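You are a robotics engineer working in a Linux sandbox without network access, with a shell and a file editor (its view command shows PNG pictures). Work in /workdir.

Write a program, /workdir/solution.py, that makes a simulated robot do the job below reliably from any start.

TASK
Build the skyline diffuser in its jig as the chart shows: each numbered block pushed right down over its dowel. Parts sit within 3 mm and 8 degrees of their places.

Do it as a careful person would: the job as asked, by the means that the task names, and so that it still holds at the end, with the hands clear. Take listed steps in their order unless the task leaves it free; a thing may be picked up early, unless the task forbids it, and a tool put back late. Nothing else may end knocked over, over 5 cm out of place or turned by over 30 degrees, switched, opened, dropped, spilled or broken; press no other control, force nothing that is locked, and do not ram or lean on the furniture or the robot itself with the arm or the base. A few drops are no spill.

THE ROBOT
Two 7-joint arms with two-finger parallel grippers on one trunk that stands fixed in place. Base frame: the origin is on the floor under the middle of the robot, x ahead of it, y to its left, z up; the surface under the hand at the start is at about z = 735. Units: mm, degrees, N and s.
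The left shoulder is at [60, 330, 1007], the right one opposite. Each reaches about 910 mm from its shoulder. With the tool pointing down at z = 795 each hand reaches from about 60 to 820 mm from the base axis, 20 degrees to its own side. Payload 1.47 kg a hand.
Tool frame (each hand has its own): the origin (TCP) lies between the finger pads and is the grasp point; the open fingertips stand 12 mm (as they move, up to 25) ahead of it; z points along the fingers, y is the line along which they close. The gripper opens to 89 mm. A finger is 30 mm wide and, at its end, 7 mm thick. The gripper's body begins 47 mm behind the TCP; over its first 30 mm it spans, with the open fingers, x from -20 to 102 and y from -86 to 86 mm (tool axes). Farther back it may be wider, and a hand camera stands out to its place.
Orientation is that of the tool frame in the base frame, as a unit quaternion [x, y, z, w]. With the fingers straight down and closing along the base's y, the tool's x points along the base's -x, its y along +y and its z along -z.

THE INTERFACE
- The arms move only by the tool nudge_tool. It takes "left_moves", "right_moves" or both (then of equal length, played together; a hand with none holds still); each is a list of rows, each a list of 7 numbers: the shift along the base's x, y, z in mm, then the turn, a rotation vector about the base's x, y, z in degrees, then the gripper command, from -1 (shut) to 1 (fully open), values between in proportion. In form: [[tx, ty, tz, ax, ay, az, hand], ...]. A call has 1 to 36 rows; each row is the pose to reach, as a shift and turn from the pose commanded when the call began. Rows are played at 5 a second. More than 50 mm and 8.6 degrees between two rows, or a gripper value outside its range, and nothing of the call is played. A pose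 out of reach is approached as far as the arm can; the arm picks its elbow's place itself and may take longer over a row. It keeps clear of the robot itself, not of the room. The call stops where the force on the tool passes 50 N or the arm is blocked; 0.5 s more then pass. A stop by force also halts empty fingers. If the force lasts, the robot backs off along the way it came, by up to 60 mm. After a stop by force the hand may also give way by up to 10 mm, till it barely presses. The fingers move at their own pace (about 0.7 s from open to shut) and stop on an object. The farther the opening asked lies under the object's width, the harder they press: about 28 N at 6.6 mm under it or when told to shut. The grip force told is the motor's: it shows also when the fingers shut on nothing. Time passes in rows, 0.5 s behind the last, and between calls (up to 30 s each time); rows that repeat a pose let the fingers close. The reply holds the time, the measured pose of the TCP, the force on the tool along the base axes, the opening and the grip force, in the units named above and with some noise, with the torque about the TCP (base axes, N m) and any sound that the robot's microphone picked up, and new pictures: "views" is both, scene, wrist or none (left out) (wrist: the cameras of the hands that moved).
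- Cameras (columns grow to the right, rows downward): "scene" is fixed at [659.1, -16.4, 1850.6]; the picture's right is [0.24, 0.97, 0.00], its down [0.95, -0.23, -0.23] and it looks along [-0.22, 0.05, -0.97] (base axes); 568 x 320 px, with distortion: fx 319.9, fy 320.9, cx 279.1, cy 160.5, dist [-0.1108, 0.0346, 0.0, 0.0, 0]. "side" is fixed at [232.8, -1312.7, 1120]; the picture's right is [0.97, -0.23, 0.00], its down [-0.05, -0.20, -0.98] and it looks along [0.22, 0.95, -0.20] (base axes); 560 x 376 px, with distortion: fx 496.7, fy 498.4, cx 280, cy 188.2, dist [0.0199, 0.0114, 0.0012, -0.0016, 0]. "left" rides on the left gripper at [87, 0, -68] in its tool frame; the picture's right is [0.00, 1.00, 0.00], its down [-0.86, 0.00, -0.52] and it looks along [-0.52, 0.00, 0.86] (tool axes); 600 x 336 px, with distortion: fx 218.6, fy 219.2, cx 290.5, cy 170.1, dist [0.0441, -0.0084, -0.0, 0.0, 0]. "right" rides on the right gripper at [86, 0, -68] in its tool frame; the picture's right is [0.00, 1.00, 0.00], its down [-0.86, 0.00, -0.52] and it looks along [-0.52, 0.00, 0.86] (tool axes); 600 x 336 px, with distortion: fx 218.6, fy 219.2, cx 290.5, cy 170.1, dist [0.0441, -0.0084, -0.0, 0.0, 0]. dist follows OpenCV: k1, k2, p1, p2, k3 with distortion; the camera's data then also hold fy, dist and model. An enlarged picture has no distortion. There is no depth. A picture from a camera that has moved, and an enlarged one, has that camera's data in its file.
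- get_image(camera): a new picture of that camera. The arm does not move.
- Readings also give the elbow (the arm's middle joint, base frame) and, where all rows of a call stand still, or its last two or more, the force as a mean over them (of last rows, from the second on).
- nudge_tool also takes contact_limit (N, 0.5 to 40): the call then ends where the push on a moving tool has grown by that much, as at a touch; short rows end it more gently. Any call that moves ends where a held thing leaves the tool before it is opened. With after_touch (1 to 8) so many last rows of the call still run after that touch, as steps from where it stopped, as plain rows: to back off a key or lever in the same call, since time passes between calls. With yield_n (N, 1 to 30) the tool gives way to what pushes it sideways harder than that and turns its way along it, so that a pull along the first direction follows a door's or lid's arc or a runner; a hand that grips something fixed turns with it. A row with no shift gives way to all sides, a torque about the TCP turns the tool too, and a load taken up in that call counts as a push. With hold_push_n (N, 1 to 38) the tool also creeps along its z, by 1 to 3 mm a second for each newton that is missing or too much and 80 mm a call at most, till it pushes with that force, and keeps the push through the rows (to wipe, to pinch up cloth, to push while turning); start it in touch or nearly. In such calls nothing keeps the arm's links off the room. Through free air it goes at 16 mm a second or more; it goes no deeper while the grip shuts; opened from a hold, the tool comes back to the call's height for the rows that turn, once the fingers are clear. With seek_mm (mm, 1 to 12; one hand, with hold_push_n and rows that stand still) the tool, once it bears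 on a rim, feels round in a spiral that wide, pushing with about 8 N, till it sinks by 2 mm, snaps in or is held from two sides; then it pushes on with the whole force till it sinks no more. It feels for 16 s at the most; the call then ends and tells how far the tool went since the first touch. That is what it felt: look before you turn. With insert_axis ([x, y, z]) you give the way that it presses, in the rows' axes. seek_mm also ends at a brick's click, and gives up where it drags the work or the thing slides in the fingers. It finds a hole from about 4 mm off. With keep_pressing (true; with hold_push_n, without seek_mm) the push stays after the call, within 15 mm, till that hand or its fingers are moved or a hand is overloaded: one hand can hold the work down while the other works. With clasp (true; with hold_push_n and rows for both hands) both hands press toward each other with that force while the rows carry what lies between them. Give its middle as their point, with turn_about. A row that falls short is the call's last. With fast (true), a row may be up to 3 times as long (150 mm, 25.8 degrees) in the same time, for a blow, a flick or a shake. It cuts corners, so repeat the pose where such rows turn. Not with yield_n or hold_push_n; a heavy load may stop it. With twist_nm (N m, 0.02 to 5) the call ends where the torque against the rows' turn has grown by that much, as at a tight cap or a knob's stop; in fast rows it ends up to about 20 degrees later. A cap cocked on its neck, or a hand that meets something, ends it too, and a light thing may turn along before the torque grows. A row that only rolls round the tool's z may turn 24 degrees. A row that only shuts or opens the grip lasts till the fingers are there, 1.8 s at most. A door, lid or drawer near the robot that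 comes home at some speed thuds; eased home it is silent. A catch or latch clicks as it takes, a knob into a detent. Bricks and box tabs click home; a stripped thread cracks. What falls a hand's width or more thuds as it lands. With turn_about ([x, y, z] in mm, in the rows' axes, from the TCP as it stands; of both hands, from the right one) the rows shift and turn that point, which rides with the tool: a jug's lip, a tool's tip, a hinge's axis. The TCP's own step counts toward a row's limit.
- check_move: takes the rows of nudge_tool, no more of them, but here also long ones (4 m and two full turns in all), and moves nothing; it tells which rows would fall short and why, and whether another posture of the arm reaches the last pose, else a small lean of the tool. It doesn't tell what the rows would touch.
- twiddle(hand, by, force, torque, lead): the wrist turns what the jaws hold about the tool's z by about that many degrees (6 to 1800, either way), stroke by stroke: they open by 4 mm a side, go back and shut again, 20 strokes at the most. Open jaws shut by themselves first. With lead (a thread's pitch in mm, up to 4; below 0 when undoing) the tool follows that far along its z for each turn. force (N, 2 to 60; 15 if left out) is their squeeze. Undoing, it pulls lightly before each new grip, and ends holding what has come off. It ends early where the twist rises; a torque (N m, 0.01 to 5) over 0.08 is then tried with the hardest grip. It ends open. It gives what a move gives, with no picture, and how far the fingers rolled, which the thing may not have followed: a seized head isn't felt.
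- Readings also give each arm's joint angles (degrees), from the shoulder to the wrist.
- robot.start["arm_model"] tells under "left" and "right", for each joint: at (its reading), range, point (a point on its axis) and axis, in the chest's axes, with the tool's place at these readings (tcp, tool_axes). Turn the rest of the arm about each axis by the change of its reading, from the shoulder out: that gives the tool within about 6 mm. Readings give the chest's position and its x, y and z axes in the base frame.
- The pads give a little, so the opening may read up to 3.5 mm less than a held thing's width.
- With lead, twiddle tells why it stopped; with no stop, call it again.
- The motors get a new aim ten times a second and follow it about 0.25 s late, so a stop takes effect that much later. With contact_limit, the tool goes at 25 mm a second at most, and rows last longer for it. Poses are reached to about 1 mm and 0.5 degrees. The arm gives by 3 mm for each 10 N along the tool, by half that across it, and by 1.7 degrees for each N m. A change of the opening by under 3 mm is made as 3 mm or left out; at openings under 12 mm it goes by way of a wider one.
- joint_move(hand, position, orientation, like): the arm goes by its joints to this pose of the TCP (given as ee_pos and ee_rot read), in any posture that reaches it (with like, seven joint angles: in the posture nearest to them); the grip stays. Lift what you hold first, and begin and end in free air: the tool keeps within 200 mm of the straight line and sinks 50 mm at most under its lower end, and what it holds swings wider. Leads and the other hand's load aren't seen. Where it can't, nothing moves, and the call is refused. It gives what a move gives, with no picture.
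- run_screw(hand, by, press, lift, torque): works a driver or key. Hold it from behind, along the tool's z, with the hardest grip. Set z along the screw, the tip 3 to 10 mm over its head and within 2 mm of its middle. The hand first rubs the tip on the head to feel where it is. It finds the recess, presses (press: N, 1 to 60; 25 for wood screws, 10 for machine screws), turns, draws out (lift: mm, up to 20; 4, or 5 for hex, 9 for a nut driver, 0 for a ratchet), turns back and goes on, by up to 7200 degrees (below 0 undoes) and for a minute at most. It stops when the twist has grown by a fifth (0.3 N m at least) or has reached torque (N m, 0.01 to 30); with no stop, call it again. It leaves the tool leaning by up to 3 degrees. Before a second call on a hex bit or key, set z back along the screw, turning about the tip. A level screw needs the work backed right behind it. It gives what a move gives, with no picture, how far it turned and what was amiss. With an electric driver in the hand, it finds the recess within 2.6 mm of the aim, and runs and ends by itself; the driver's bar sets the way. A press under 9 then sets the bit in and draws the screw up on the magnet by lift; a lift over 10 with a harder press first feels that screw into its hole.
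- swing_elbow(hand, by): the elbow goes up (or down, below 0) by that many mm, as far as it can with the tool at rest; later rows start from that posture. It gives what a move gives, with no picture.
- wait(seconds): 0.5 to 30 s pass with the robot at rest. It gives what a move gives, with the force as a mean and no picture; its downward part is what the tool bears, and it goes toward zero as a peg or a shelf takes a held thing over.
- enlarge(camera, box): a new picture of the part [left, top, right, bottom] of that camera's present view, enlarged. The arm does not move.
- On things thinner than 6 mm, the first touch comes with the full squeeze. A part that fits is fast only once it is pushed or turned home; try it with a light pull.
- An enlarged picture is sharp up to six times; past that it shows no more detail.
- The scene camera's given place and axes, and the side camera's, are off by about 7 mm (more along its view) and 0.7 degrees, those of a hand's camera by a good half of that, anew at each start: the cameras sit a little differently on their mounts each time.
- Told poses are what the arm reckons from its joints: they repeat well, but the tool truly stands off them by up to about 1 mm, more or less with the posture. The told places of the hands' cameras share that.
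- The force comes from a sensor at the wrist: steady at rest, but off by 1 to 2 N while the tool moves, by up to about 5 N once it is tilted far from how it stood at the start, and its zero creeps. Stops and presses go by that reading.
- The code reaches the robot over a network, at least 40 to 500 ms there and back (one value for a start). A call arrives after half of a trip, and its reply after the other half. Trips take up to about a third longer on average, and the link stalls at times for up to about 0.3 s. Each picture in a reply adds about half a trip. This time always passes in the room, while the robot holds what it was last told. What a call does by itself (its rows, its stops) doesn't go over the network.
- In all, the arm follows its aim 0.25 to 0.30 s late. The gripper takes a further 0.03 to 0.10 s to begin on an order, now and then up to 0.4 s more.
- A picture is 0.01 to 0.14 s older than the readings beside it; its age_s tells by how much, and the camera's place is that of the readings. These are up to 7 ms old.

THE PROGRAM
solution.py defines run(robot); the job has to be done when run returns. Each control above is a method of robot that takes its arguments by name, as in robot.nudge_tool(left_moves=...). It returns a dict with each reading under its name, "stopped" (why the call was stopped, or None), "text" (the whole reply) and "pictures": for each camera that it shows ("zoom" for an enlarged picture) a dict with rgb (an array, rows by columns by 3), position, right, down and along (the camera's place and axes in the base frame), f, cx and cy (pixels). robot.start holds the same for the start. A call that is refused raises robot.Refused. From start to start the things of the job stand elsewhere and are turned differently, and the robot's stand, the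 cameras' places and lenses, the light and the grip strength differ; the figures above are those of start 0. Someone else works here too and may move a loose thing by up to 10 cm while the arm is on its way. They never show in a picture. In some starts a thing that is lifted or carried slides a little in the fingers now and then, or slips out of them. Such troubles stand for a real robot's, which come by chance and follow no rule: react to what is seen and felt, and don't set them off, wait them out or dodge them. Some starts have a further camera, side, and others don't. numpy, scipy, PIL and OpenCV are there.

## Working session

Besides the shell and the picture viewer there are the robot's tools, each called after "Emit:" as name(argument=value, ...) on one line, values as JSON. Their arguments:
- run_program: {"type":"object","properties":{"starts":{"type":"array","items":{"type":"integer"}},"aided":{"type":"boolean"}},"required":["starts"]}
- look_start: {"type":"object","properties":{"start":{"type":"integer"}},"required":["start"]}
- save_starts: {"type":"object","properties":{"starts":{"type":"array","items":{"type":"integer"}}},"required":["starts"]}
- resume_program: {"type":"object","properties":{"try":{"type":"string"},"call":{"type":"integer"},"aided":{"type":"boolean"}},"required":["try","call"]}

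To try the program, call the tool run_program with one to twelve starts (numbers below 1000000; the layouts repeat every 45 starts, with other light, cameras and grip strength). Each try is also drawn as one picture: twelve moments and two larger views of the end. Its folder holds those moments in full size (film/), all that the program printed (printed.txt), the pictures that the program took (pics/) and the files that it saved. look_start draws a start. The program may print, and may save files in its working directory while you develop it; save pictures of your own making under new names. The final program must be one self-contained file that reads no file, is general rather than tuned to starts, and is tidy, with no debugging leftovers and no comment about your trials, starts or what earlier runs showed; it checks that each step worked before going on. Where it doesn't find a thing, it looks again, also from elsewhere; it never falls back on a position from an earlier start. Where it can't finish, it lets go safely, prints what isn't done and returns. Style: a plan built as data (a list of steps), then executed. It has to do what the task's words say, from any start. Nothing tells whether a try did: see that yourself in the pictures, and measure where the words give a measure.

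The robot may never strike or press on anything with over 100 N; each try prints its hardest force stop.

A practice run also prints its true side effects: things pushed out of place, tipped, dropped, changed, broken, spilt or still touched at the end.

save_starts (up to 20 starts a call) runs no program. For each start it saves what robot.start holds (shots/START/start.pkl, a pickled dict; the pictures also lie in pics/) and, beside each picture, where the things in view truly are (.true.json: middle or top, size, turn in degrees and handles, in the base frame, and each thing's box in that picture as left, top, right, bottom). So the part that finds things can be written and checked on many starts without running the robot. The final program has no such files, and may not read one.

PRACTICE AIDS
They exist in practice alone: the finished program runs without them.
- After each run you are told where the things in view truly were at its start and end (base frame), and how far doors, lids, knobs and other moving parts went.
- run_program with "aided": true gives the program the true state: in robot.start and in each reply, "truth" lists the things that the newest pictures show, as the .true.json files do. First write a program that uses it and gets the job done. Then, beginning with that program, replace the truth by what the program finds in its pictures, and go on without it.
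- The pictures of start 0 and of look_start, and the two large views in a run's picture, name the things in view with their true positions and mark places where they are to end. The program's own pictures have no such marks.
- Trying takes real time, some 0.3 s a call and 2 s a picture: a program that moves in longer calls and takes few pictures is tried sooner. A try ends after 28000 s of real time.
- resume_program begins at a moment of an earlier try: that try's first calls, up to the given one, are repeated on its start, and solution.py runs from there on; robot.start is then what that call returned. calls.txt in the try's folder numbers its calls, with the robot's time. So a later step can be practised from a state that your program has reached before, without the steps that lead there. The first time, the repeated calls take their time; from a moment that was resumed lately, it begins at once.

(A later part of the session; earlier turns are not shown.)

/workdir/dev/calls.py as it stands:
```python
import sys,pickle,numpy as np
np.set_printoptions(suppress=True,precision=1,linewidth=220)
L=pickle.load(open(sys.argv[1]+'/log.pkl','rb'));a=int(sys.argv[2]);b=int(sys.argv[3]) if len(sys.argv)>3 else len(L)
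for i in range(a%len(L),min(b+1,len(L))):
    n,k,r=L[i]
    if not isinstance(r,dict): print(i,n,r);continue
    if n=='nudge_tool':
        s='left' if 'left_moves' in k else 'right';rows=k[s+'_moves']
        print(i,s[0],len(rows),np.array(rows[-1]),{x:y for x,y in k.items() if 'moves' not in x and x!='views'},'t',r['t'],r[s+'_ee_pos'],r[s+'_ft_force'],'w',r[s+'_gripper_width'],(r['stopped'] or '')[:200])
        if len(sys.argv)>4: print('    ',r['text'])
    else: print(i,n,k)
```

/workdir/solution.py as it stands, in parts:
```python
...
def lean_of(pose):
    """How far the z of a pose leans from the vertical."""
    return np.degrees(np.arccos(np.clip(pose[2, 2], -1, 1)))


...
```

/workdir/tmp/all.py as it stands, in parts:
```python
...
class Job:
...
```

```bash
cd /workdir && cat > dev/logwrap.py <<'E'


import pickle as _pickle, time as _time, builtins as _b
_DROPS=(0.0,0)
_T={}
class _Log:
    def __init__(s,robot):
        s._r=robot;s.start=robot.start;s.Refused=robot.Refused;s.log=[('start',{},s._slim(robot.start,True))];s.cpu=_time.process_time()
        s.rng=np.random.default_rng(int(robot.start['pictures']['scene']['rgb'].sum())+_DROPS[1]);s.n=0
    def _slim(s,r,keep=False):
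        r=dict(r)
        for t in r.get('truth',[]):
            if 'diffuser block' in t['name']: _T[round((t['size'][2]-20)/10)]=t
        if not keep: r['pictures']={k:dict(p,rgb=None) for k,p in r.get('pictures',{}).items()}
        return r
    def _call(s,name,**kw):
        try: r=getattr(s._r,name)(**kw)
        except s._r.Refused as e:
            s.log.append((name,kw,('refused',str(e))));print('REFUSED',name,e);raise
        s.log.append((name,kw,s._slim(r)));return r
    def __getattr__(s,name):
        def call(**kw):
            key=[k for k in kw if k.endswith('_moves')]
            if name=='nudge_tool' and _DROPS[0] and s.n<_DROPS[1] and 'contact_limit' not in kw:
                rows=kw[key[0]]
                if rows[0][6]==-1 and len(rows)>=7 and np.hypot(*rows[-1][:2])>40 and s.rng.random()<_DROPS[0]:
                    k=int(s.rng.integers(2,len(rows)-1));s.n+=1
                    s._call(name,**{key[0]:rows[:k]+[r[:6]+[0.1] for r in rows[k:k+2]]+[rows[k+1][:6]+[0.1]]},views='none')
                    r=dict(s._call(name,**{key[0]:[[0,0,0,0,0,0,-1]]*2},views='none'));r['stopped']='TEST DROP at %s'%r[key[0][:-6]+'_ee_pos'];return r
            return s._call(name,**kw)
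        return call
_out=[];_L=[None]
def print(*a,**k): _out.append('%3d '%len(_L[0].log)+' '.join(map(str,a)))
def _pack(v):
    v=copy.copy(v);v.rgb=cv2.imencode('.png',v.rgb)[1];return v.__dict__
_ff=Job.find_fallen
def _find_fallen(self,views):
    room=dict(copy.deepcopy(self.room.__dict__));n=len(views);miss=self.room.missing
    print('FALLEN',miss)
    try: _ff(self,views)
    finally:
        for k in miss:
            if k in _T: print('  truth',k,_T[k]['centre'],'yaw',_T[k]['yaw'],'tilt',_T[k].get('tilt',0),'ERR',(self.room.blocks[k][:3,3]-_T[k]['centre']).round(1) if k in self.room.blocks else None,'lean %.0f'%lean_of(self.room.blocks[k]) if k in self.room.blocks else '')
        _pickle.dump(dict(room=room,views=[_pack(v) for v in views],n=n,truth=dict(_T),after=dict(self.room.blocks)),open('fallen%03d.pkl'%len(_L[0].log),'wb'))
Job.find_fallen=_find_fallen
_run=run
def run(robot):
    L=_L[0]=_Log(robot)
    try: _run(L)
    except Exception:
        import traceback;_out.append(traceback.format_exc());raise
    finally:
        _pickle.dump(L.log,open('log.pkl','wb'))
        print('cpu %.0f s, calls %d, test drops %d'%(_time.process_time()-L.cpu,len(L.log),L.n))
        open('out.txt','w').write('\n'.join(_out)+'\n');_b.print('\n'.join(l[:120] for l in _out[-2:]))
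E
cat > dev/build.sh <<'E'
#!/bin/bash
# usage: build.sh [prob count]
cd /workdir; cat src/*.py dev/logwrap.py | sed "s/^_DROPS=(0.0,0)/_DROPS=(${1:-0.0},${2:-0})/" > solution.py; python3 -m py_compile solution.py && echo built
E
chmod +x dev/build.sh; dev/build.sh 0.3 3
```

```text
built
```

Emit:
run_program(starts=[12,17], aided=true)

```text
start 12: the program ran to its end; ended at 875 s after 558 calls; force stops 0; side effects: none; picture: runs/018_start12/film.png
truly, at the start (base frame, mm): birch diffuser block middle [373.0, 262.0, 790.0], turned -106.0 degrees; birch diffuser block middle [550.0, 221.0, 750.0], turned -61.0 degrees; walnut diffuser block middle [394.0, 129.0, 785.0], turned -93.0 degrees; cherry diffuser block middle [557.0, -168.0, 755.0], turned -32.0 degrees; oak diffuser block middle [407.0, -221.0, 780.0], turned -6.0 degrees; oak diffuser block middle [418.0, -407.0, 760.0], turned 141.0 degrees; oak diffuser block middle [651.0, 326.0, 800.0], turned -65.0 degrees; walnut diffuser block middle [660.0, 143.0, 805.0], turned -109.0 degrees; cherry diffuser block middle [571.0, 123.0, 795.0], turned 158.0 degrees; birch diffuser block middle [701.0, -183.0, 770.0], turned -119.0 degrees; walnut diffuser block middle [523.0, -320.0, 765.0], turned -38.0 degrees; cherry diffuser block middle [658.0, -274.0, 775.0], turned 82.0 degrees; diffuser board middle [555.0, -20.0, 747.0], turned -90.0 degrees
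truly, at the end (base frame, mm): birch diffuser block middle [608.0, 43.0, 802.0], turned -89.0 degrees; birch diffuser block middle [525.0, 43.0, 762.0], turned -89.0 degrees; walnut diffuser block middle [524.0, -82.0, 797.0], turned -90.0 degrees; cherry diffuser block middle [565.0, 2.0, 767.0], turned -89.0 degrees; oak diffuser block middle [608.0, -82.0, 792.0], turned 0.0 degrees; oak diffuser block middle [566.0, 43.0, 772.0], turned -180.0 degrees; oak diffuser block middle [566.0, -82.0, 812.0], turned -90.0 degrees; walnut diffuser block middle [524.0, -41.0, 817.0], turned -180.0 degrees; cherry diffuser block middle [566.0, -40.0, 807.0], turned -180.0 degrees; birch diffuser block middle [524.0, 2.0, 782.0], turned -90.0 degrees; walnut diffuser block middle [607.0, -40.0, 777.0], turned 0.0 degrees; cherry diffuser block middle [608.0, 1.0, 787.0], turned 91.0 degrees; binding post pack middle [490.0, -655.0, 746.0], turned -86.0 degrees
truly, parts that move: brown spares box inner wall turns from 90 (shut) to 0 (open) degrees: -0 at the start, -0 to -0 on the way, -0 at the end; brown spares box wall top turns from 90 (shut) to 0 (open) degrees: -0 at the start, -0 to -0 on the way, -0 at the end; brown spares box right front ear turns from 90 (shut) to 0 (open) degrees: -0 at the start, -0 to -0 on the way, -0 at the end
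558   12 is off by [-1.1 -0.9 -0.3] 0.0
559 cpu 47 s, calls 559, test drops 3

start 17: the program ran to its end; ended at 682 s after 468 calls; force stops 0; side effects: none; picture: runs/018_start17/film.png
truly, at the start (base frame, mm): birch diffuser block middle [570.0, 267.0, 790.0], turned 118.0 degrees; birch diffuser block middle [557.0, 153.0, 750.0], turned -107.0 degrees; walnut diffuser block middle [525.0, 44.0, 785.0], turned 44.0 degrees; cherry diffuser block middle [540.0, -210.0, 755.0], turned 59.0 degrees; oak diffuser block middle [572.0, -397.0, 780.0], turned -119.0 degrees; oak diffuser block middle [650.0, -483.0, 760.0], turned -16.0 degrees; oak diffuser block middle [638.0, 363.0, 800.0], turned 14.0 degrees; walnut diffuser block middle [693.0, 203.0, 805.0], turned -148.0 degrees; cherry diffuser block middle [780.0, 166.0, 795.0], turned 53.0 degrees; birch diffuser block middle [762.0, -224.0, 770.0], turned -116.0 degrees; walnut diffuser block middle [626.0, -320.0, 765.0], turned -93.0 degrees; cherry diffuser block middle [758.0, -449.0, 775.0], turned -45.0 degrees; diffuser board middle [655.0, -70.0, 747.0], turned -90.0 degrees
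truly, at the end (base frame, mm): birch diffuser block middle [707.0, -7.0, 802.0], turned 91.0 degrees; birch diffuser block middle [624.0, -7.0, 762.0], turned -90.0 degrees; walnut diffuser block middle [624.0, -132.0, 797.0], turned 0.0 degrees; cherry diffuser block middle [666.0, -48.0, 767.0], turned 90.0 degrees; oak diffuser block middle [708.0, -132.0, 792.0], turned -90.0 degrees; oak diffuser block middle [666.0, -8.0, 772.0], turned 1.0 degrees; oak diffuser block middle [666.0, -131.0, 812.0], turned 90.0 degrees; walnut diffuser block middle [624.0, -91.0, 817.0], turned -180.0 degrees; cherry diffuser block middle [666.0, -90.0, 807.0], turned 90.0 degrees; birch diffuser block middle [625.0, -49.0, 782.0], turned -90.0 degrees; walnut diffuser block middle [708.0, -90.0, 777.0], turned -180.0 degrees; cherry diffuser block middle [708.0, -48.0, 787.0], turned 0.0 degrees
truly, parts that move: brown spares box inner wall turns from 90 (shut) to 0 (open) degrees: -0 at the start, -0 to -0 on the way, -0 at the end
468   12 is off by [-0.8 -0.7 -0.3] 0.1
469 cpu 37 s, calls 469, test drops 3
```

```bash
cd /workdir && cat > dev/show.sh <<'E'
#!/bin/bash
# interesting lines of a run
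for r in "$@"; do echo "== $r"; grep -v -E "board \[|is off by|again from|unwind|lean [0-9]+>[0-9]+ from .*\[-?0\. +-?0\. +1\.\] to .*\[-?0\. +-?0\. +1\.\]" $r/out.txt | cut -c1-170; done
E
chmod +x dev/show.sh; dev/show.sh runs/018_*; grep -c unwind runs/018_*/out.txt
```

```text
== runs/018_start12
 80 Block 1: stopped in row 5 (left hand): the held thing left the tool; the commanded pose is now the measured one
160 Block 4: TEST DROP at [541.5, -264.1, 851.4]
205 Block 5: TEST DROP at [654.6, -138.8, 885.4]
240 FALLEN [5]
263   fit 5 [ 603.6 -185.1  754.4] [-1.   -0.06 -0.01] up [-0.08 -1.   -0.01] shares 0.91 0.01 -0.06
263   truth 5 [603.0, -185.0, 755.0] yaw -87.0 tilt 90 ERR [ 0.6 -0.1 -0.6] lean 91
263 move 5 right cost 23 lean 46>45 from [ 604. -185.  754.] [-1.  -0.1 -0. ] to [ 518. -337.  770.] [0. 0. 1.]
267   as known 0.95 0.00
287 Block 5: stopped in row 6 (right hand): the held thing left the tool; the commanded pose is now the measured one
322 FALLEN [5]
344   fit 5 [ 595.6 -327.2  754.4] [ 0.99  0.12 -0.01] up [ 1.    0.1  -0.01] shares 0.89 0.01 -0.06
344   truth 5 [594.0, -327.0, 755.0] yaw -148.0 tilt 90 ERR [ 1.6 -0.2 -0.6] lean 90
344 move 5 right cost 19 lean 6>0 from [ 596. -327.  754.] [ 1.   0.1 -0. ] to [ 518. -337.  755.] [-0.7 -0.7  0. ]
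348   as known 0.86 0.00
353 Block 5: TEST DROP at [530.1, -335.1, 871.7]
389 FALLEN [5]
411   fit 5 [ 515.  -317.   754.6] [-0.16 -0.99 -0.02] up [-1.   -0.   -0.02] shares 0.91 0.02 -0.08
411   truth 5 [514.0, -317.0, 755.0] yaw 97.0 tilt 90 ERR [ 1. -0.  0.] lean 90
411 move 5 right cost 12 lean 45>45 from [ 515. -317.  755.] [-0.2 -1.   0. ] to [ 518. -337.  770.] [0. 0. 1.]
415   as known 0.98 0.00
521   slid [-0.3  0.1  5.1] 0.2
554   slid [-0.2  0.1  3.9] 0.1
559 cpu 47 s, calls 559, test drops 3
== runs/018_start17
 74 Block 1: TEST DROP at [555.8, 152.7, 896.0]
265 Block 11: TEST DROP at [661.4, -37.7, 1035.2]
300 FALLEN [11]
321   fit 11 [526.3  29.5 759.9] [-0.99 -0.08 -0.11] up [-0.03 -0.99 -0.11] shares 0.78 0.00 -0.04
321   truth 11 [525.0, 30.0, 762.0] yaw -180.0 tilt 96 ERR [ 1.3 -0.5 -2.1] lean 96
321 move 11 left cost 13 lean 51>45 from [526.  30. 760.] [-1.  -0.1 -0.1] to [527. 107. 800.] [0. 0. 1.]
325   as known 0.77 0.00
330 Block 11: TEST DROP at [527.2, 92.5, 837.0]
337   as known 0.60 0.14
337 move 11 left cost 13 lean 37>60 from [526.  30. 760.] [-1.  -0.1 -0.1] to [527. 107. 800.] [0. 0. 1.]
343   as known 0.61 0.20
343   not confirmed 11
379 FALLEN [11]
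400   fit 11 [552.9  31.8 761.8] [-0.99 -0.11 -0.13] up [ 0.99 -0.1  -0.13] shares 0.74 0.00 -0.02
400   truth 11 [552.0, 32.0, 764.0] yaw 167.0 tilt 98 ERR [ 0.9 -0.2 -2.2] lean 98
400 move 11 left cost 13 lean 38>60 from [553.  32. 762.] [-1.  -0.1 -0.1] to [527. 107. 800.] [0. 0. 1.]
404   as known 0.78 0.00
414   not confirmed 11
469 cpu 37 s, calls 469, test drops 3
runs/018_start12/out.txt:7
runs/018_start17/out.txt:7
```

```bash
cd /workdir && python3 dev/calls.py runs/018_start17 401 418 | cut -c1-200; python3 dev/util.py runs/018_start17 384 416
```

```text
401 l 8 [  27.3  -12.5 -112.8   -7.3   -6.3   37.     0.3] {} t 572.2 [544.7, 40.1, 855.8] [0.8, -1.2, 0.0] w 58.2 
402 enlarge {'camera': 'left', 'box': [0, 0, 600, 336]}
403 enlarge {'camera': 'left', 'box': [186, 63, 391, 336]}
404 l 3 [  0.1  -2.4 -25.1   0.1  -0.    0.    0.3] {} t 573.6 [544.0, 37.5, 830.0] [0.8, -1.1, 0.0] w 58.2 
405 l 12 [  0.6  -5.3 -54.6   0.1  -0.    0.    0.3] {'contact_limit': 8} t 576.6 [544.5, 32.7, 775.5] [0.8, -0.9, 0.1] w 58.2 
406 l 2 [ 0.  0.  0. -0.  0. -0. -1.] {} t 578.0 [544.6, 32.4, 775.7] [0.9, -0.7, 0.1] w 40.0 
407 l 29 [-17.7  89.4  58.8 -73.7  73.   57.2  -1. ] {} t 584.4 [527.4, 121.6, 834.2] [1.5, -0.9, -0.5] w 40.0 
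408 l 2 [-0.   0.  -2.9 -0.  -0.1  0.1 -1. ] {} t 585.4 [527.5, 121.5, 831.5] [1.7, -1.1, -0.4] w 40.0 
409 l 2 [-0.1  0.1 -7.  -0.  -0.   0.  -1. ] {} t 586.4 [527.6, 121.5, 824.6] [1.4, -0.9, -0.6] w 40.0 
410 l 12 [ -0.1   0.1 -32.1  -0.   -0.    0.1  -1. ] {'contact_limit': 5} t 588.6 [527.0, 121.7, 806.1] [1.6, -1.4, 0.5] w 40.0 stopped in row 9 (left hand): the force on the tool changed by as much a
411 l 2 [ 0.   0.   0.   0.  -0.   0.   0.3] {} t 589.8 [527.0, 121.7, 806.1] [1.4, -1.3, 0.9] w 58.2 
412 l 6 [ 0.1 -0.  80.   0.  -0.   0.   0.3] {} t 591.6 [526.5, 121.5, 886.5] [1.6, -1.0, 0.7] w 58.2 
413 enlarge {'camera': 'left', 'box': [203, 176, 380, 232]}
414 l 27 [-196.9  308.4  193.8   57.9  -58.1  -75.6    0.3] {} t 597.8 [330.5, 429.6, 1079.4] [0.7, -0.9, 0.1] w 58.2 
415 joint_move {'hand': 'left', 'position': [330.0, 430.0, 1080.0], 'like': [0, -40, 0, 135, 0, 70, 0], 'orientation': [0.9914448613738104, 7.992424175358916e-18, 0.13052619222005157, 6.07084888006264
416 check_move {'right_moves': [[34.47600461111722, 13.63724681286476, -5.572335644778377, -0.0334334685844492, -2.6565213452366474, 0.032027472425082866, 0.303370786516854], [68.9520092222345, 27.274
417 r 7 [206.9  81.8 -33.4  -0.2 -15.9   0.2   0.3] {} t 601.1 [537.4, -347.8, 1046.8] [-0.3, -0.1, -0.1] w 58.2 
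418 enlarge {'camera': 'right', 'box': [0, 0, 600, 336]}
```

View /workdir/tmp/a.png

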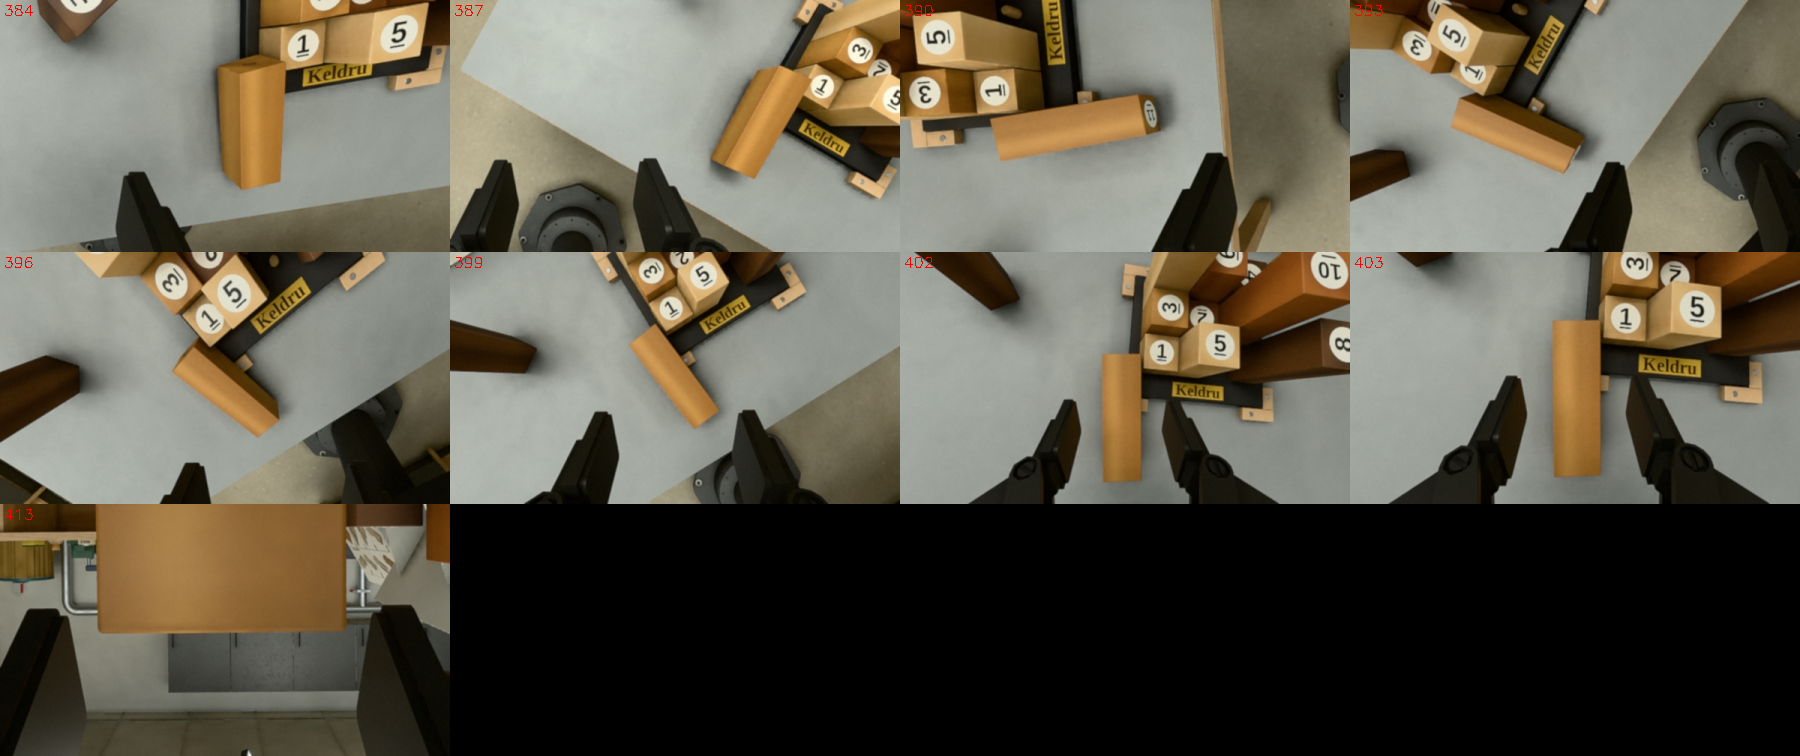

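```bash
cd /workdir && cat > dev/judge.py <<'E'
import sys,pickle,glob,numpy as np
ORDER=[9,6,4,7,3,2,10,11,1,5,12,8]
for r in sys.argv[1:]:
    try: o=open(r+'/out.txt').read().strip().split('\n')
    except Exception: print(r,'no out');continue
    c=lambda w:sum(w in l for l in o)
    print(r[5:],'slips',c('left the'),'slid',c('slid'),'fallen',c('FALLEN'),'notaken',c('not taken'),'notconf',c('not confirmed'),'cannot',c('cannot follow'),'seek',c('seek'),'stuck',c('stuck'),'|',o[-1][4:60],'|',[l[:120] for l in o if 'Stopped:' in l or 'Error' in l])
E
dev/build.sh 0.2 4
```

```text
built
```

Emit:
run_program(starts=[24,25,28,29,30,32,33,34,35,36], aided=true)

```text
start 24: the program ran to its end; ended at 585 s after 458 calls; force stops 0; side effects: none; picture: runs/019_start24/film.png
truly, at the start (base frame, mm): birch diffuser block middle [448.0, 327.0, 790.0], turned 177.0 degrees; birch diffuser block middle [459.0, 119.0, 750.0], turned -69.0 degrees; walnut diffuser block middle [598.0, 141.0, 785.0], turned -132.0 degrees; cherry diffuser block middle [500.0, -242.0, 755.0], turned 82.0 degrees; oak diffuser block middle [417.0, -265.0, 780.0], turned 172.0 degrees; oak diffuser block middle [577.0, -245.0, 760.0], turned -80.0 degrees; oak diffuser block middle [642.0, 240.0, 800.0], turned 65.0 degrees; walnut diffuser block middle [554.0, 249.0, 805.0], turned -1.0 degrees; cherry diffuser block middle [684.0, 120.0, 795.0], turned -52.0 degrees; birch diffuser block middle [600.0, -154.0, 770.0], turned -3.0 degrees; walnut diffuser block middle [549.0, -324.0, 765.0], turned 146.0 degrees; cherry diffuser block middle [604.0, -433.0, 775.0], turned -2.0 degrees; diffuser board middle [555.0, -20.0, 747.0], turned -90.0 degrees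; diffuser chart middle [797.0, -291.0, 868.0], turned -98.0 degrees
truly, at the end (base frame, mm): birch diffuser block middle [448.0, 327.0, 790.0], turned 177.0 degrees; birch diffuser block middle [490.0, 99.0, 757.0], turned -110.0 degrees; walnut diffuser block middle [598.0, 141.0, 785.0], turned -132.0 degrees; cherry diffuser block middle [500.0, -242.0, 755.0], turned 82.0 degrees; oak diffuser block middle [417.0, -265.0, 780.0], turned 172.0 degrees; oak diffuser block middle [577.0, -245.0, 760.0], turned -80.0 degrees; oak diffuser block middle [642.0, 240.0, 800.0], turned 65.0 degrees; walnut diffuser block middle [554.0, 249.0, 805.0], turned -1.0 degrees; cherry diffuser block middle [684.0, 120.0, 795.0], turned -52.0 degrees; birch diffuser block middle [600.0, -154.0, 770.0], turned -3.0 degrees; walnut diffuser block middle [549.0, -324.0, 765.0], turned 146.0 degrees; cherry diffuser block middle [604.0, -433.0, 775.0], turned -2.0 degrees; diffuser board middle [555.0, -20.0, 747.0], turned -90.0 degrees; leaflet middle [841.0, 220.0, 868.0], turned 90.0 degrees; binding post pack middle [490.0, -655.0, 746.0], turned -86.0 degrees
truly, parts that move: brown spares box inner wall turns from 90 (shut) to 0 (open) degrees: -0 at the start, -0 to -0 on the way, -0 at the end
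459 Stopped: block 1 did not go down over its dowel. Not done: seat block 1, seat block 2, seat block 3, seat block 4, s
459 cpu 26 s, calls 459, test drops 3

start 25: the program ran to its end; ended at 729 s after 397 calls; force stops 0; side effects: none; picture: runs/019_start25/film.png
truly, at the start (base frame, mm): birch diffuser block middle [448.0, 156.0, 790.0], turned -103.0 degrees; birch diffuser block middle [486.0, 75.0, 750.0], turned 70.0 degrees; walnut diffuser block middle [409.0, 9.0, 785.0], turned -83.0 degrees; cherry diffuser block middle [431.0, -185.0, 755.0], turned -103.0 degrees; oak diffuser block middle [530.0, -413.0, 780.0], turned 97.0 degrees; oak diffuser block middle [499.0, -526.0, 760.0], turned -78.0 degrees; oak diffuser block middle [653.0, 209.0, 800.0], turned 85.0 degrees; walnut diffuser block middle [575.0, 64.0, 805.0], turned -52.0 degrees; cherry diffuser block middle [679.0, 4.0, 795.0], turned 169.0 degrees; birch diffuser block middle [555.0, -261.0, 770.0], turned -118.0 degrees; walnut diffuser block middle [630.0, -308.0, 765.0], turned 33.0 degrees; cherry diffuser block middle [587.0, -545.0, 775.0], turned -131.0 degrees; diffuser board middle [555.0, -120.0, 747.0], turned -90.0 degrees; leaflet middle [841.0, 120.0, 868.0], turned 90.0 degrees
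truly, at the end (base frame, mm): birch diffuser block middle [607.0, -57.0, 802.0], turned -89.0 degrees; birch diffuser block middle [524.0, -57.0, 762.0], turned 91.0 degrees; walnut diffuser block middle [523.0, -182.0, 797.0], turned -88.0 degrees; cherry diffuser block middle [565.0, -99.0, 767.0], turned -89.0 degrees; oak diffuser block middle [607.0, -182.0, 792.0], turned -179.0 degrees; oak diffuser block middle [566.0, -57.0, 772.0], turned 1.0 degrees; oak diffuser block middle [565.0, -182.0, 812.0], turned 1.0 degrees; walnut diffuser block middle [523.0, -141.0, 817.0], turned -89.0 degrees; cherry diffuser block middle [565.0, -141.0, 807.0], turned -179.0 degrees; birch diffuser block middle [524.0, -99.0, 782.0], turned -89.0 degrees; walnut diffuser block middle [607.0, -140.0, 777.0], turned 1.0 degrees; cherry diffuser block middle [607.0, -99.0, 787.0], turned 91.0 degrees
truly, parts that move: brown spares box inner wall turns from 90 (shut) to 0 (open) degrees: -0 at the start, -0 to -0 on the way, -0 at the end; brown spares box wall top turns from 90 (shut) to 0 (open) degrees: -0 at the start, -0 to -0 on the way, -0 at the end
397 unwind left [ 31. -64. -30. 140. -30.  84.  12.]
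398 cpu 33 s, calls 398, test drops 1

start 28: the program ran to its end; ended at 949 s after 621 calls; force stops 0; side effects: none; picture: runs/019_start28/film.png
truly, at the start (base frame, mm): birch diffuser block middle [414.0, 321.0, 790.0], turned -118.0 degrees; birch diffuser block middle [445.0, 237.0, 750.0], turned -124.0 degrees; walnut diffuser block middle [424.0, 133.0, 785.0], turned 31.0 degrees; cherry diffuser block middle [417.0, -86.0, 755.0], turned -11.0 degrees; oak diffuser block middle [548.0, -148.0, 780.0], turned -104.0 degrees; oak diffuser block middle [387.0, -379.0, 760.0], turned 38.0 degrees; oak diffuser block middle [606.0, 360.0, 800.0], turned 137.0 degrees; walnut diffuser block middle [528.0, 313.0, 805.0], turned -92.0 degrees; cherry diffuser block middle [640.0, 227.0, 795.0], turned -57.0 degrees; birch diffuser block middle [637.0, -144.0, 770.0], turned 62.0 degrees; walnut diffuser block middle [564.0, -254.0, 765.0], turned -88.0 degrees; cherry diffuser block middle [442.0, -292.0, 775.0], turned -128.0 degrees; diffuser board middle [555.0, 30.0, 747.0], turned -90.0 degrees
truly, at the end (base frame, mm): birch diffuser block middle [607.0, 93.0, 802.0], turned -180.0 degrees; birch diffuser block middle [524.0, 93.0, 762.0], turned -90.0 degrees; walnut diffuser block middle [524.0, -32.0, 797.0], turned 0.0 degrees; cherry diffuser block middle [566.0, 51.0, 767.0], turned 0.0 degrees; oak diffuser block middle [607.0, -32.0, 792.0], turned 90.0 degrees; oak diffuser block middle [566.0, 93.0, 772.0], turned 0.0 degrees; oak diffuser block middle [566.0, -32.0, 812.0], turned 90.0 degrees; walnut diffuser block middle [524.0, 9.0, 817.0], turned -89.0 degrees; cherry diffuser block middle [566.0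, 9.0, 807.0], turned -90.0 degrees; birch diffuser block middle [524.0, 52.0, 782.0], turned 0.0 degrees; walnut diffuser block middle [607.0, 9.0, 777.0], turned 179.0 degrees; cherry diffuser block middle [607.0, 51.0, 787.0], turned 90.0 degrees; binding post pack middle [490.0, -605.0, 746.0], turned -86.0 degrees
truly, parts that move: brown spares box inner wall turns from 90 (shut) to 0 (open) degrees: -0 at the start, -0 to -0 on the way, -0 at the end; brown spares box wall top turns from 90 (shut) to 0 (open) degrees: -0 at the start, -0 to -0 on the way, -0 at the end; brown spares box right front ear turns from 90 (shut) to 0 (open) degrees: -0 at the start, -0 to -0 on the way, -0 at the end
621   12 is off by [-0.9  0.4  0.3] 0.2
622 cpu 45 s, calls 622, test drops 4

start 29: the program ran to its end; ended at 734 s after 440 calls; force stops 0; side effects: none; picture: runs/019_start29/film.png
truly, at the start (base frame, mm): birch diffuser block middle [527.0, 342.0, 790.0], turned -123.0 degrees; birch diffuser block middle [468.0, 233.0, 750.0], turned 105.0 degrees; walnut diffuser block middle [418.0, 89.0, 785.0], turned 84.0 degrees; cherry diffuser block middle [534.0, -193.0, 755.0], turned 13.0 degrees; oak diffuser block middle [383.0, -164.0, 780.0], turned 54.0 degrees; oak diffuser block middle [530.0, -448.0, 760.0], turned -177.0 degrees; oak diffuser block middle [682.0, 313.0, 800.0], turned 9.0 degrees; walnut diffuser block middle [548.0, 182.0, 805.0], turned 171.0 degrees; cherry diffuser block middle [645.0, 160.0, 795.0], turned 71.0 degrees; birch diffuser block middle [630.0, -204.0, 770.0], turned -106.0 degrees; walnut diffuser block middle [577.0, -271.0, 765.0], turned -62.0 degrees; cherry diffuser block middle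 [452.0, -332.0, 775.0], turned -61.0 degrees; diffuser board middle [555.0, -20.0, 747.0], turned -90.0 degrees; diffuser chart middle [835.0, -238.0, 868.0], turned -98.0 degrees
truly, at the end (base frame, mm): birch diffuser block middle [608.0, 43.0, 802.0], turned -180.0 degrees; birch diffuser block middle [525.0, 43.0, 762.0], turned 91.0 degrees; walnut diffuser block middle [524.0, -82.0, 797.0], turned -179.0 degrees; cherry diffuser block middle [566.0, 2.0, 767.0], turned 0.0 degrees; oak diffuser block middle [608.0, -82.0, 792.0], turned 91.0 degrees; oak diffuser block middle [566.0, 43.0, 772.0], turned -89.0 degrees; oak diffuser block middle [682.0, 313.0, 800.0], turned 9.0 degrees; walnut diffuser block middle [548.0, 182.0, 805.0], turned 171.0 degrees; cherry diffuser block middle [681.0, 119.0, 761.0], turned 122.0 degrees; birch diffuser block middle [524.0, 1.0, 782.0], turned -89.0 degrees; walnut diffuser block middle [608.0, -40.0, 777.0], turned -89.0 degrees; cherry diffuser block middle [608.0, 2.0, 787.0], turned 1.0 degrees; leaflet middle [841.0, 220.0, 868.0], turned 90.0 degrees; diffuser board middle [556.0, -19.0, 747.0], turned -90.0 degrees; binding post pack middle [490.0, -655.0, 746.0], turned -86.0 degrees; diffuser chart middle [835.0, -238.0, 868.0], turned -98.0 degrees
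truly, parts that move: brown spares box inner wall turns from 90 (shut) to 0 (open) degrees: -0 at the start, -0 to -0 on the way, -0 at the end; brown spares box wall top turns from 90 (shut) to 0 (open) degrees: -0 at the start, -0 to -0 on the way, -0 at the end
441 Stopped: no way was found to bring block 10 to its dowel. Not done: seat block 10, seat block 11, seat block 12, tak
441 cpu 36 s, calls 441, test drops 4

start 30: the program ran to its end; ended at 795 s after 499 calls; force stops 0; side effects: none; picture: runs/019_start30/film.png
truly, at the start (base frame, mm): birch diffuser block middle [438.0, 323.0, 790.0], turned 178.0 degrees; birch diffuser block middle [405.0, 201.0, 750.0], turned 115.0 degrees; walnut diffuser block middle [363.0, 132.0, 785.0], turned -173.0 degrees; cherry diffuser block middle [471.0, -190.0, 755.0], turned 168.0 degrees; oak diffuser block middle [374.0, -187.0, 780.0], turned 65.0 degrees; oak diffuser block middle [357.0, -334.0, 760.0], turned -95.0 degrees; oak diffuser block middle [639.0, 342.0, 800.0], turned -9.0 degrees; walnut diffuser block middle [510.0, 147.0, 805.0], turned -62.0 degrees; cherry diffuser block middle [633.0, 53.0, 795.0], turned 125.0 degrees; birch diffuser block middle [588.0, -160.0, 770.0], turned -145.0 degrees; walnut diffuser block middle [506.0, -276.0, 765.0], turned 119.0 degrees; cherry diffuser block middle [630.0, -351.0, 775.0], turned -79.0 degrees; diffuser board middle [505.0, -20.0, 747.0], turned -90.0 degrees; leaflet middle [791.0, 220.0, 868.0], turned 90.0 degrees; diffuser chart middle [795.0, -238.0, 868.0], turned -84.0 degrees
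truly, at the end (base frame, mm): birch diffuser block middle [558.0, 43.0, 802.0], turned -180.0 degrees; birch diffuser block middle [474.0, 44.0, 762.0], turned 91.0 degrees; walnut diffuser block middle [475.0, -82.0, 797.0], turned -180.0 degrees; cherry diffuser block middle [516.0, 2.0, 767.0], turned -180.0 degrees; oak diffuser block middle [558.0, -81.0, 792.0], turned 90.0 degrees; oak diffuser block middle [516.0, 43.0, 772.0], turned -179.0 degrees; oak diffuser block middle [639.0, 342.0, 800.0], turned -9.0 degrees; walnut diffuser block middle [510.0, 147.0, 805.0], turned -62.0 degrees; cherry diffuser block middle [673.0, 62.0, 757.0], turned 98.0 degrees; birch diffuser block middle [475.0, 2.0, 782.0], turned -180.0 degrees; walnut diffuser block middle [558.0, -40.0, 777.0], turned 90.0 degrees; cherry diffuser block middle [558.0, 2.0, 787.0], turned -90.0 degrees; leaflet middle [791.0, 220.0, 868.0], turned 90.0 degrees; diffuser board middle [506.0, -19.0, 747.0], turned -90.0 degrees; diffuser chart middle [795.0, -238.0, 868.0], turned -84.0 degrees; binding post pack middle [440.0, -655.0, 746.0], turned -86.0 degrees
truly, parts that move: brown spares box inner wall turns from 90 (shut) to 0 (open) degrees: -0 at the start, -0 to -0 on the way, -0 at the end; brown spares box wall top turns from 90 (shut) to 0 (open) degrees: -0 at the start, -0 to -0 on the way, -0 at the end
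500 Stopped: no way was found to bring block 10 to its dowel. Not done: seat block 10, seat block 11, seat block 12, tak
500 cpu 39 s, calls 500, test drops 3

start 32: the program ran to its end; ended at 450 s after 305 calls; force stops 0; side effects: none; picture: runs/019_start32/film.png
truly, at the start (base frame, mm): birch diffuser block middle [552.0, 352.0, 790.0], turned -123.0 degrees; birch diffuser block middle [461.0, 147.0, 750.0], turned -77.0 degrees; walnut diffuser block middle [380.0, 106.0, 785.0], turned -161.0 degrees; cherry diffuser block middle [418.0, -201.0, 755.0], turned 22.0 degrees; oak diffuser block middle [494.0, -206.0, 780.0], turned -79.0 degrees; oak diffuser block middle [394.0, -314.0, 760.0], turned -130.0 degrees; oak diffuser block middle [687.0, 256.0, 800.0], turned 170.0 degrees; walnut diffuser block middle [657.0, 130.0, 805.0], turned 71.0 degrees; cherry diffuser block middle [574.0, 161.0, 795.0], turned 69.0 degrees; birch diffuser block middle [633.0, -186.0, 770.0], turned 180.0 degrees; walnut diffuser block middle [604.0, -314.0, 765.0], turned -121.0 degrees; cherry diffuser block middle [496.0, -349.0, 775.0], turned -168.0 degrees; diffuser board middle [555.0, -20.0, 747.0], turned -90.0 degrees; diffuser chart middle [795.0, -239.0, 868.0], turned -82.0 degrees
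truly, at the end (base frame, mm): birch diffuser block middle [608.0, 42.0, 802.0], turned 180.0 degrees; birch diffuser block middle [525.0, 42.0, 762.0], turned 0.0 degrees; walnut diffuser block middle [524.0, -83.0, 797.0], turned 180.0 degrees; cherry diffuser block middle [566.0, 1.0, 767.0], turned 0.0 degrees; oak diffuser block middle [608.0, -83.0, 792.0], turned -90.0 degrees; oak diffuser block middle [566.0, 43.0, 772.0], turned -180.0 degrees; oak diffuser block middle [566.0, -83.0, 812.0], turned 91.0 degrees; walnut diffuser block middle [524.0, -41.0, 817.0], turned 0.0 degrees; cherry diffuser block middle [566.0, -41.0, 807.0], turned 90.0 degrees; birch diffuser block middle [524.0, 1.0, 782.0], turned -179.0 degrees; walnut diffuser block middle [608.0, -40.0, 777.0], turned -90.0 degrees; cherry diffuser block middle [608.0, 1.0, 787.0], turned -90.0 degrees; binding post pack middle [490.0, -655.0, 746.0], turned -86.0 degrees
305   12 is off by [1.  0.2 0.3] -0.2
306 cpu 26 s, calls 306, test drops 1

start 33: the program ran to its end; ended at 861 s after 563 calls; force stops 1, the hardest at 50 N; side effects: none; picture: runs/019_start33/film.png
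truly, at the start (base frame, mm): birch diffuser block middle [406.0, 270.0, 790.0], turned 24.0 degrees; birch diffuser block middle [482.0, 285.0, 750.0], turned -90.0 degrees; walnut diffuser block middle [389.0, 112.0, 785.0], turned -126.0 degrees; cherry diffuser block middle [408.0, -163.0, 755.0], turned -128.0 degrees; oak diffuser block middle [589.0, -320.0, 780.0], turned -89.0 degrees; oak diffuser block middle [632.0, -437.0, 760.0], turned 28.0 degrees; oak diffuser block middle [651.0, 251.0, 800.0], turned -122.0 degrees; walnut diffuser block middle [544.0, 170.0, 805.0], turned -57.0 degrees; cherry diffuser block middle [696.0, 37.0, 795.0], turned 168.0 degrees; birch diffuser block middle [676.0, -70.0, 770.0], turned 89.0 degrees; walnut diffuser block middle [602.0, -177.0, 765.0], turned 137.0 degrees; cherry diffuser block middle [522.0, -296.0, 775.0], turned -60.0 degrees; diffuser board middle [555.0, -20.0, 747.0], turned -90.0 degrees; diffuser chart middle [836.0, -222.0, 868.0], turned -90.0 degrees
truly, at the end (base frame, mm): birch diffuser block middle [607.0, 43.0, 802.0], turned 0.0 degrees; birch diffuser block middle [524.0, 43.0, 762.0], turned -89.0 degrees; walnut diffuser block middle [525.0, -82.0, 797.0], turned -89.0 degrees; cherry diffuser block middle [566.0, 2.0, 767.0], turned -89.0 degrees; oak diffuser block middle [607.0, -82.0, 792.0], turned -87.0 degrees; oak diffuser block middle [566.0, 43.0, 772.0], turned 91.0 degrees; oak diffuser block middle [566.0, -82.0, 812.0], turned -179.0 degrees; walnut diffuser block middle [524.0, -41.0, 817.0], turned -89.0 degrees; cherry diffuser block middle [566.0, -40.0, 807.0], turned -180.0 degrees; birch diffuser block middle [524.0, 1.0, 782.0], turned 90.0 degrees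; walnut diffuser block middle [608.0, -40.0, 777.0], turned -179.0 degrees; cherry diffuser block middle [608.0, 2.0, 787.0], turned 91.0 degrees; binding post pack middle [490.0, -655.0, 746.0], turned -86.0 degrees
truly, parts that move: brown spares box inner wall turns from 90 (shut) to 0 (open) degrees: -0 at the start, -0 to -0 on the way, -0 at the end
563   12 is off by [-0.4  0.8  0.3] 0.3
564 cpu 46 s, calls 564, test drops 2

start 34: the program ran to its end; ended at 484 s after 318 calls; force stops 0; side effects: none; picture: runs/019_start34/film.png
truly, at the start (base frame, mm): birch diffuser block middle [383.0, 122.0, 790.0], turned 102.0 degrees; birch diffuser block middle [415.0, -34.0, 750.0], turned 105.0 degrees; walnut diffuser block middle [401.0, -119.0, 785.0], turned 20.0 degrees; cherry diffuser block middle [428.0, -290.0, 755.0], turned 165.0 degrees; oak diffuser block middle [513.0, -343.0, 780.0], turned -97.0 degrees; oak diffuser block middle [469.0, -461.0, 760.0], turned 13.0 degrees; oak diffuser block middle [585.0, 169.0, 800.0], turned -112.0 degrees; walnut diffuser block middle [584.0, 34.0, 805.0], turned -76.0 degrees; cherry diffuser block middle [675.0, -5.0, 795.0], turned 168.0 degrees; birch diffuser block middle [617.0, -313.0, 770.0], turned -145.0 degrees; walnut diffuser block middle [554.0, -453.0, 765.0], turned -88.0 degrees; cherry diffuser block middle [554.0, -576.0, 775.0], turned 102.0 degrees; diffuser board middle [555.0, -170.0, 747.0], turned -90.0 degrees
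truly, at the end (base frame, mm): birch diffuser block middle [383.0, 122.0, 790.0], turned 102.0 degrees; birch diffuser block middle [525.0, -108.0, 762.0], turned 91.0 degrees; walnut diffuser block middle [401.0, -119.0, 785.0], turned 20.0 degrees; cherry diffuser block middle [566.0, -151.0, 767.0], turned -179.0 degrees; oak diffuser block middle [513.0, -343.0, 780.0], turned -97.0 degrees; oak diffuser block middle [553.0, -148.0, 812.0], turned 84.0 degrees; oak diffuser block middle [585.0, 169.0, 800.0], turned -112.0 degrees; walnut diffuser block middle [584.0, 34.0, 805.0], turned -76.0 degrees; cherry diffuser block middle [675.0, -5.0, 795.0], turned 168.0 degrees; birch diffuser block middle [617.0, -313.0, 770.0], turned -145.0 degrees; walnut diffuser block middle [554.0, -453.0, 765.0], turned -88.0 degrees; cherry diffuser block middle [554.0, -576.0, 775.0], turned 102.0 degrees; diffuser board middle [556.0, -171.0, 747.0], turned -90.0 degrees; leaflet middle [841.0, 70.0, 868.0], turned 90.0 degrees; diffuser chart middle [815.0, -403.0, 868.0], turned -103.0 degrees
truly, parts that move: brown spares box inner wall turns from 90 (shut) to 0 (open) degrees: -0 at the start, -0 to -0 on the way, -0 at the end
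319 Stopped: block 3 did not go down over its dowel. Not done: seat block 3, seat block 4, seat block 5, seat block 6, s
319 cpu 21 s, calls 319, test drops 1

start 35: the program ran to its end; ended at 336 s after 196 calls; force stops 0; side effects: none; picture: runs/019_start35/film.png
truly, at the start (base frame, mm): birch diffuser block middle [578.0, 328.0, 790.0], turned 145.0 degrees; birch diffuser block middle [681.0, 148.0, 750.0], turned -121.0 degrees; walnut diffuser block middle [519.0, 98.0, 785.0], turned -90.0 degrees; cherry diffuser block middle [502.0, -118.0, 755.0], turned 50.0 degrees; oak diffuser block middle [510.0, -217.0, 780.0], turned 159.0 degrees; oak diffuser block middle [636.0, -474.0, 760.0], turned 105.0 degrees; oak diffuser block middle [782.0, 236.0, 800.0], turned -133.0 degrees; walnut diffuser block middle [653.0, 228.0, 805.0], turned -56.0 degrees; cherry diffuser block middle [695.0, 71.0, 795.0], turned -174.0 degrees; birch diffuser block middle [700.0, -235.0, 770.0], turned -124.0 degrees; walnut diffuser block middle [581.0, -382.0, 765.0], turned -161.0 degrees; cherry diffuser block middle [717.0, -455.0, 775.0], turned -44.0 degrees; diffuser board middle [655.0, -70.0, 747.0], turned -90.0 degrees
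truly, at the end (base frame, mm): birch diffuser block middle [578.0, 328.0, 790.0], turned 145.0 degrees; birch diffuser block middle [624.0, -7.0, 762.0], turned 0.0 degrees; walnut diffuser block middle [519.0, 98.0, 785.0], turned -90.0 degrees; cherry diffuser block middle [482.0, -48.0, 755.0], turned 39.0 degrees; oak diffuser block middle [510.0, -217.0, 780.0], turned 159.0 degrees; oak diffuser block middle [636.0, -474.0, 760.0], turned 105.0 degrees; oak diffuser block middle [782.0, 236.0, 800.0], turned -133.0 degrees; walnut diffuser block middle [653.0, 228.0, 805.0], turned -56.0 degrees; cherry diffuser block middle [495.0, 206.0, 795.0], turned 180.0 degrees; birch diffuser block middle [700.0, -235.0, 770.0], turned -124.0 degrees; walnut diffuser block middle [581.0, -382.0, 765.0], turned -161.0 degrees; cherry diffuser block middle [717.0, -455.0, 775.0], turned -44.0 degrees; diffuser board middle [655.0, -70.0, 747.0], turned -90.0 degrees
truly, parts that move: brown spares box inner wall turns from 90 (shut) to 0 (open) degrees: -0 at the start, -0 to -0 on the way, -0 at the end
197 Stopped: no way was found to bring block 2 to its dowel. Not done: seat block 2, seat block 3, seat block 4, seat bl
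197 cpu 153 s, calls 197, test drops 2

start 36: the program ran to its end; ended at 485 s after 287 calls; force stops 0; side effects: none; picture: runs/019_start36/film.png
truly, at the start (base frame, mm): birch diffuser block middle [554.0, 286.0, 790.0], turned -80.0 degrees; birch diffuser block middle [415.0, 172.0, 750.0], turned -54.0 degrees; walnut diffuser block middle [461.0, 80.0, 785.0], turned 129.0 degrees; cherry diffuser block middle [424.0, -153.0, 755.0], turned 158.0 degrees; oak diffuser block middle [536.0, -231.0, 780.0], turned 56.0 degrees; oak diffuser block middle [393.0, -467.0, 760.0], turned -1.0 degrees; oak diffuser block middle [422.0, 259.0, 800.0], turned -175.0 degrees; walnut diffuser block middle [655.0, 156.0, 805.0], turned 176.0 degrees; cherry diffuser block middle [688.0, 26.0, 795.0], turned 86.0 degrees; birch diffuser block middle [654.0, -209.0, 770.0], turned 155.0 degrees; walnut diffuser block middle [538.0, -366.0, 765.0], turned 5.0 degrees; cherry diffuser block middle [583.0, -428.0, 775.0], turned -97.0 degrees; diffuser board middle [555.0, -70.0, 747.0], turned -90.0 degrees; diffuser chart middle [814.0, -293.0, 868.0], turned -93.0 degrees
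truly, at the end (base frame, mm): birch diffuser block middle [608.0, -8.0, 802.0], turned -90.0 degrees; birch diffuser block middle [525.0, -8.0, 762.0], turned -90.0 degrees; walnut diffuser block middle [525.0, -133.0, 797.0], turned 90.0 degrees; cherry diffuser block middle [566.0, -50.0, 767.0], turned -180.0 degrees; oak diffuser block middle [608.0, -133.0, 792.0], turned 90.0 degrees; oak diffuser block middle [566.0, -8.0, 772.0], turned 0.0 degrees; oak diffuser block middle [566.0, -133.0, 812.0], turned -180.0 degrees; walnut diffuser block middle [524.0, -91.0, 817.0], turned -90.0 degrees; cherry diffuser block middle [566.0, -91.0, 807.0], turned 0.0 degrees; birch diffuser block middle [524.0, -49.0, 782.0], turned 90.0 degrees; walnut diffuser block middle [608.0, -91.0, 777.0], turned 0.0 degrees; cherry diffuser block middle [608.0, -49.0, 787.0], turned -90.0 degrees
truly, parts that move: brown spares box inner wall turns from 90 (shut) to 0 (open) degrees: -0 at the start, -0 to -0 on the way, -0 at the end
287   12 is off by [-0.2  0.2  0.1] -0.3
288 cpu 25 s, calls 288, test drops 1
```

```bash
cd /workdir; python3 dev/judge.py runs/019_*
```

```text
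019_start24 slips 0 slid 0 fallen 0 notaken 0 notconf 17 cannot 0 seek 0 stuck 0 | cpu 26 s, calls 459, test drops 3 | ['459 Stopped: block 1 did not go down over its dowel. Not done: seat block 1, seat block 2, seat block 3, seat block 4, s']
019_start25 slips 0 slid 3 fallen 1 notaken 0 notconf 1 cannot 0 seek 1 stuck 0 | cpu 33 s, calls 398, test drops 1 | []
019_start28 slips 0 slid 2 fallen 4 notaken 0 notconf 0 cannot 0 seek 0 stuck 6 | cpu 45 s, calls 622, test drops 4 | []
019_start29 slips 0 slid 2 fallen 3 notaken 0 notconf 0 cannot 0 seek 0 stuck 0 | cpu 36 s, calls 441, test drops 4 | ['441 Stopped: no way was found to bring block 10 to its dowel. Not done: seat block 10, seat block 11, seat block 12, tak']
019_start30 slips 1 slid 3 fallen 3 notaken 1 notconf 1 cannot 0 seek 2 stuck 0 | cpu 39 s, calls 500, test drops 3 | ['500 Stopped: no way was found to bring block 10 to its dowel. Not done: seat block 10, seat block 11, seat block 12, tak']
019_start32 slips 1 slid 2 fallen 0 notaken 0 notconf 0 cannot 0 seek 0 stuck 0 | cpu 26 s, calls 306, test drops 1 | []
019_start33 slips 3 slid 4 fallen 3 notaken 0 notconf 0 cannot 0 seek 2 stuck 1 | cpu 46 s, calls 564, test drops 2 | []
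019_start34 slips 0 slid 1 fallen 0 notaken 0 notconf 19 cannot 0 seek 1 stuck 0 | cpu 21 s, calls 319, test drops 1 | ['319 Stopped: block 3 did not go down over its dowel. Not done: seat block 3, seat block 4, seat block 5, seat block 6, s']
019_start35 slips 0 slid 0 fallen 1 notaken 0 notconf 0 cannot 0 seek 0 stuck 0 | cpu 153 s, calls 197, test drops 2 | ['197 Stopped: no way was found to bring block 2 to its dowel. Not done: seat block 2, seat block 3, seat block 4, seat bl']
019_start36 slips 0 slid 1 fallen 0 notaken 0 notconf 0 cannot 0 seek 0 stuck 0 | cpu 25 s, calls 288, test drops 1 | []
```

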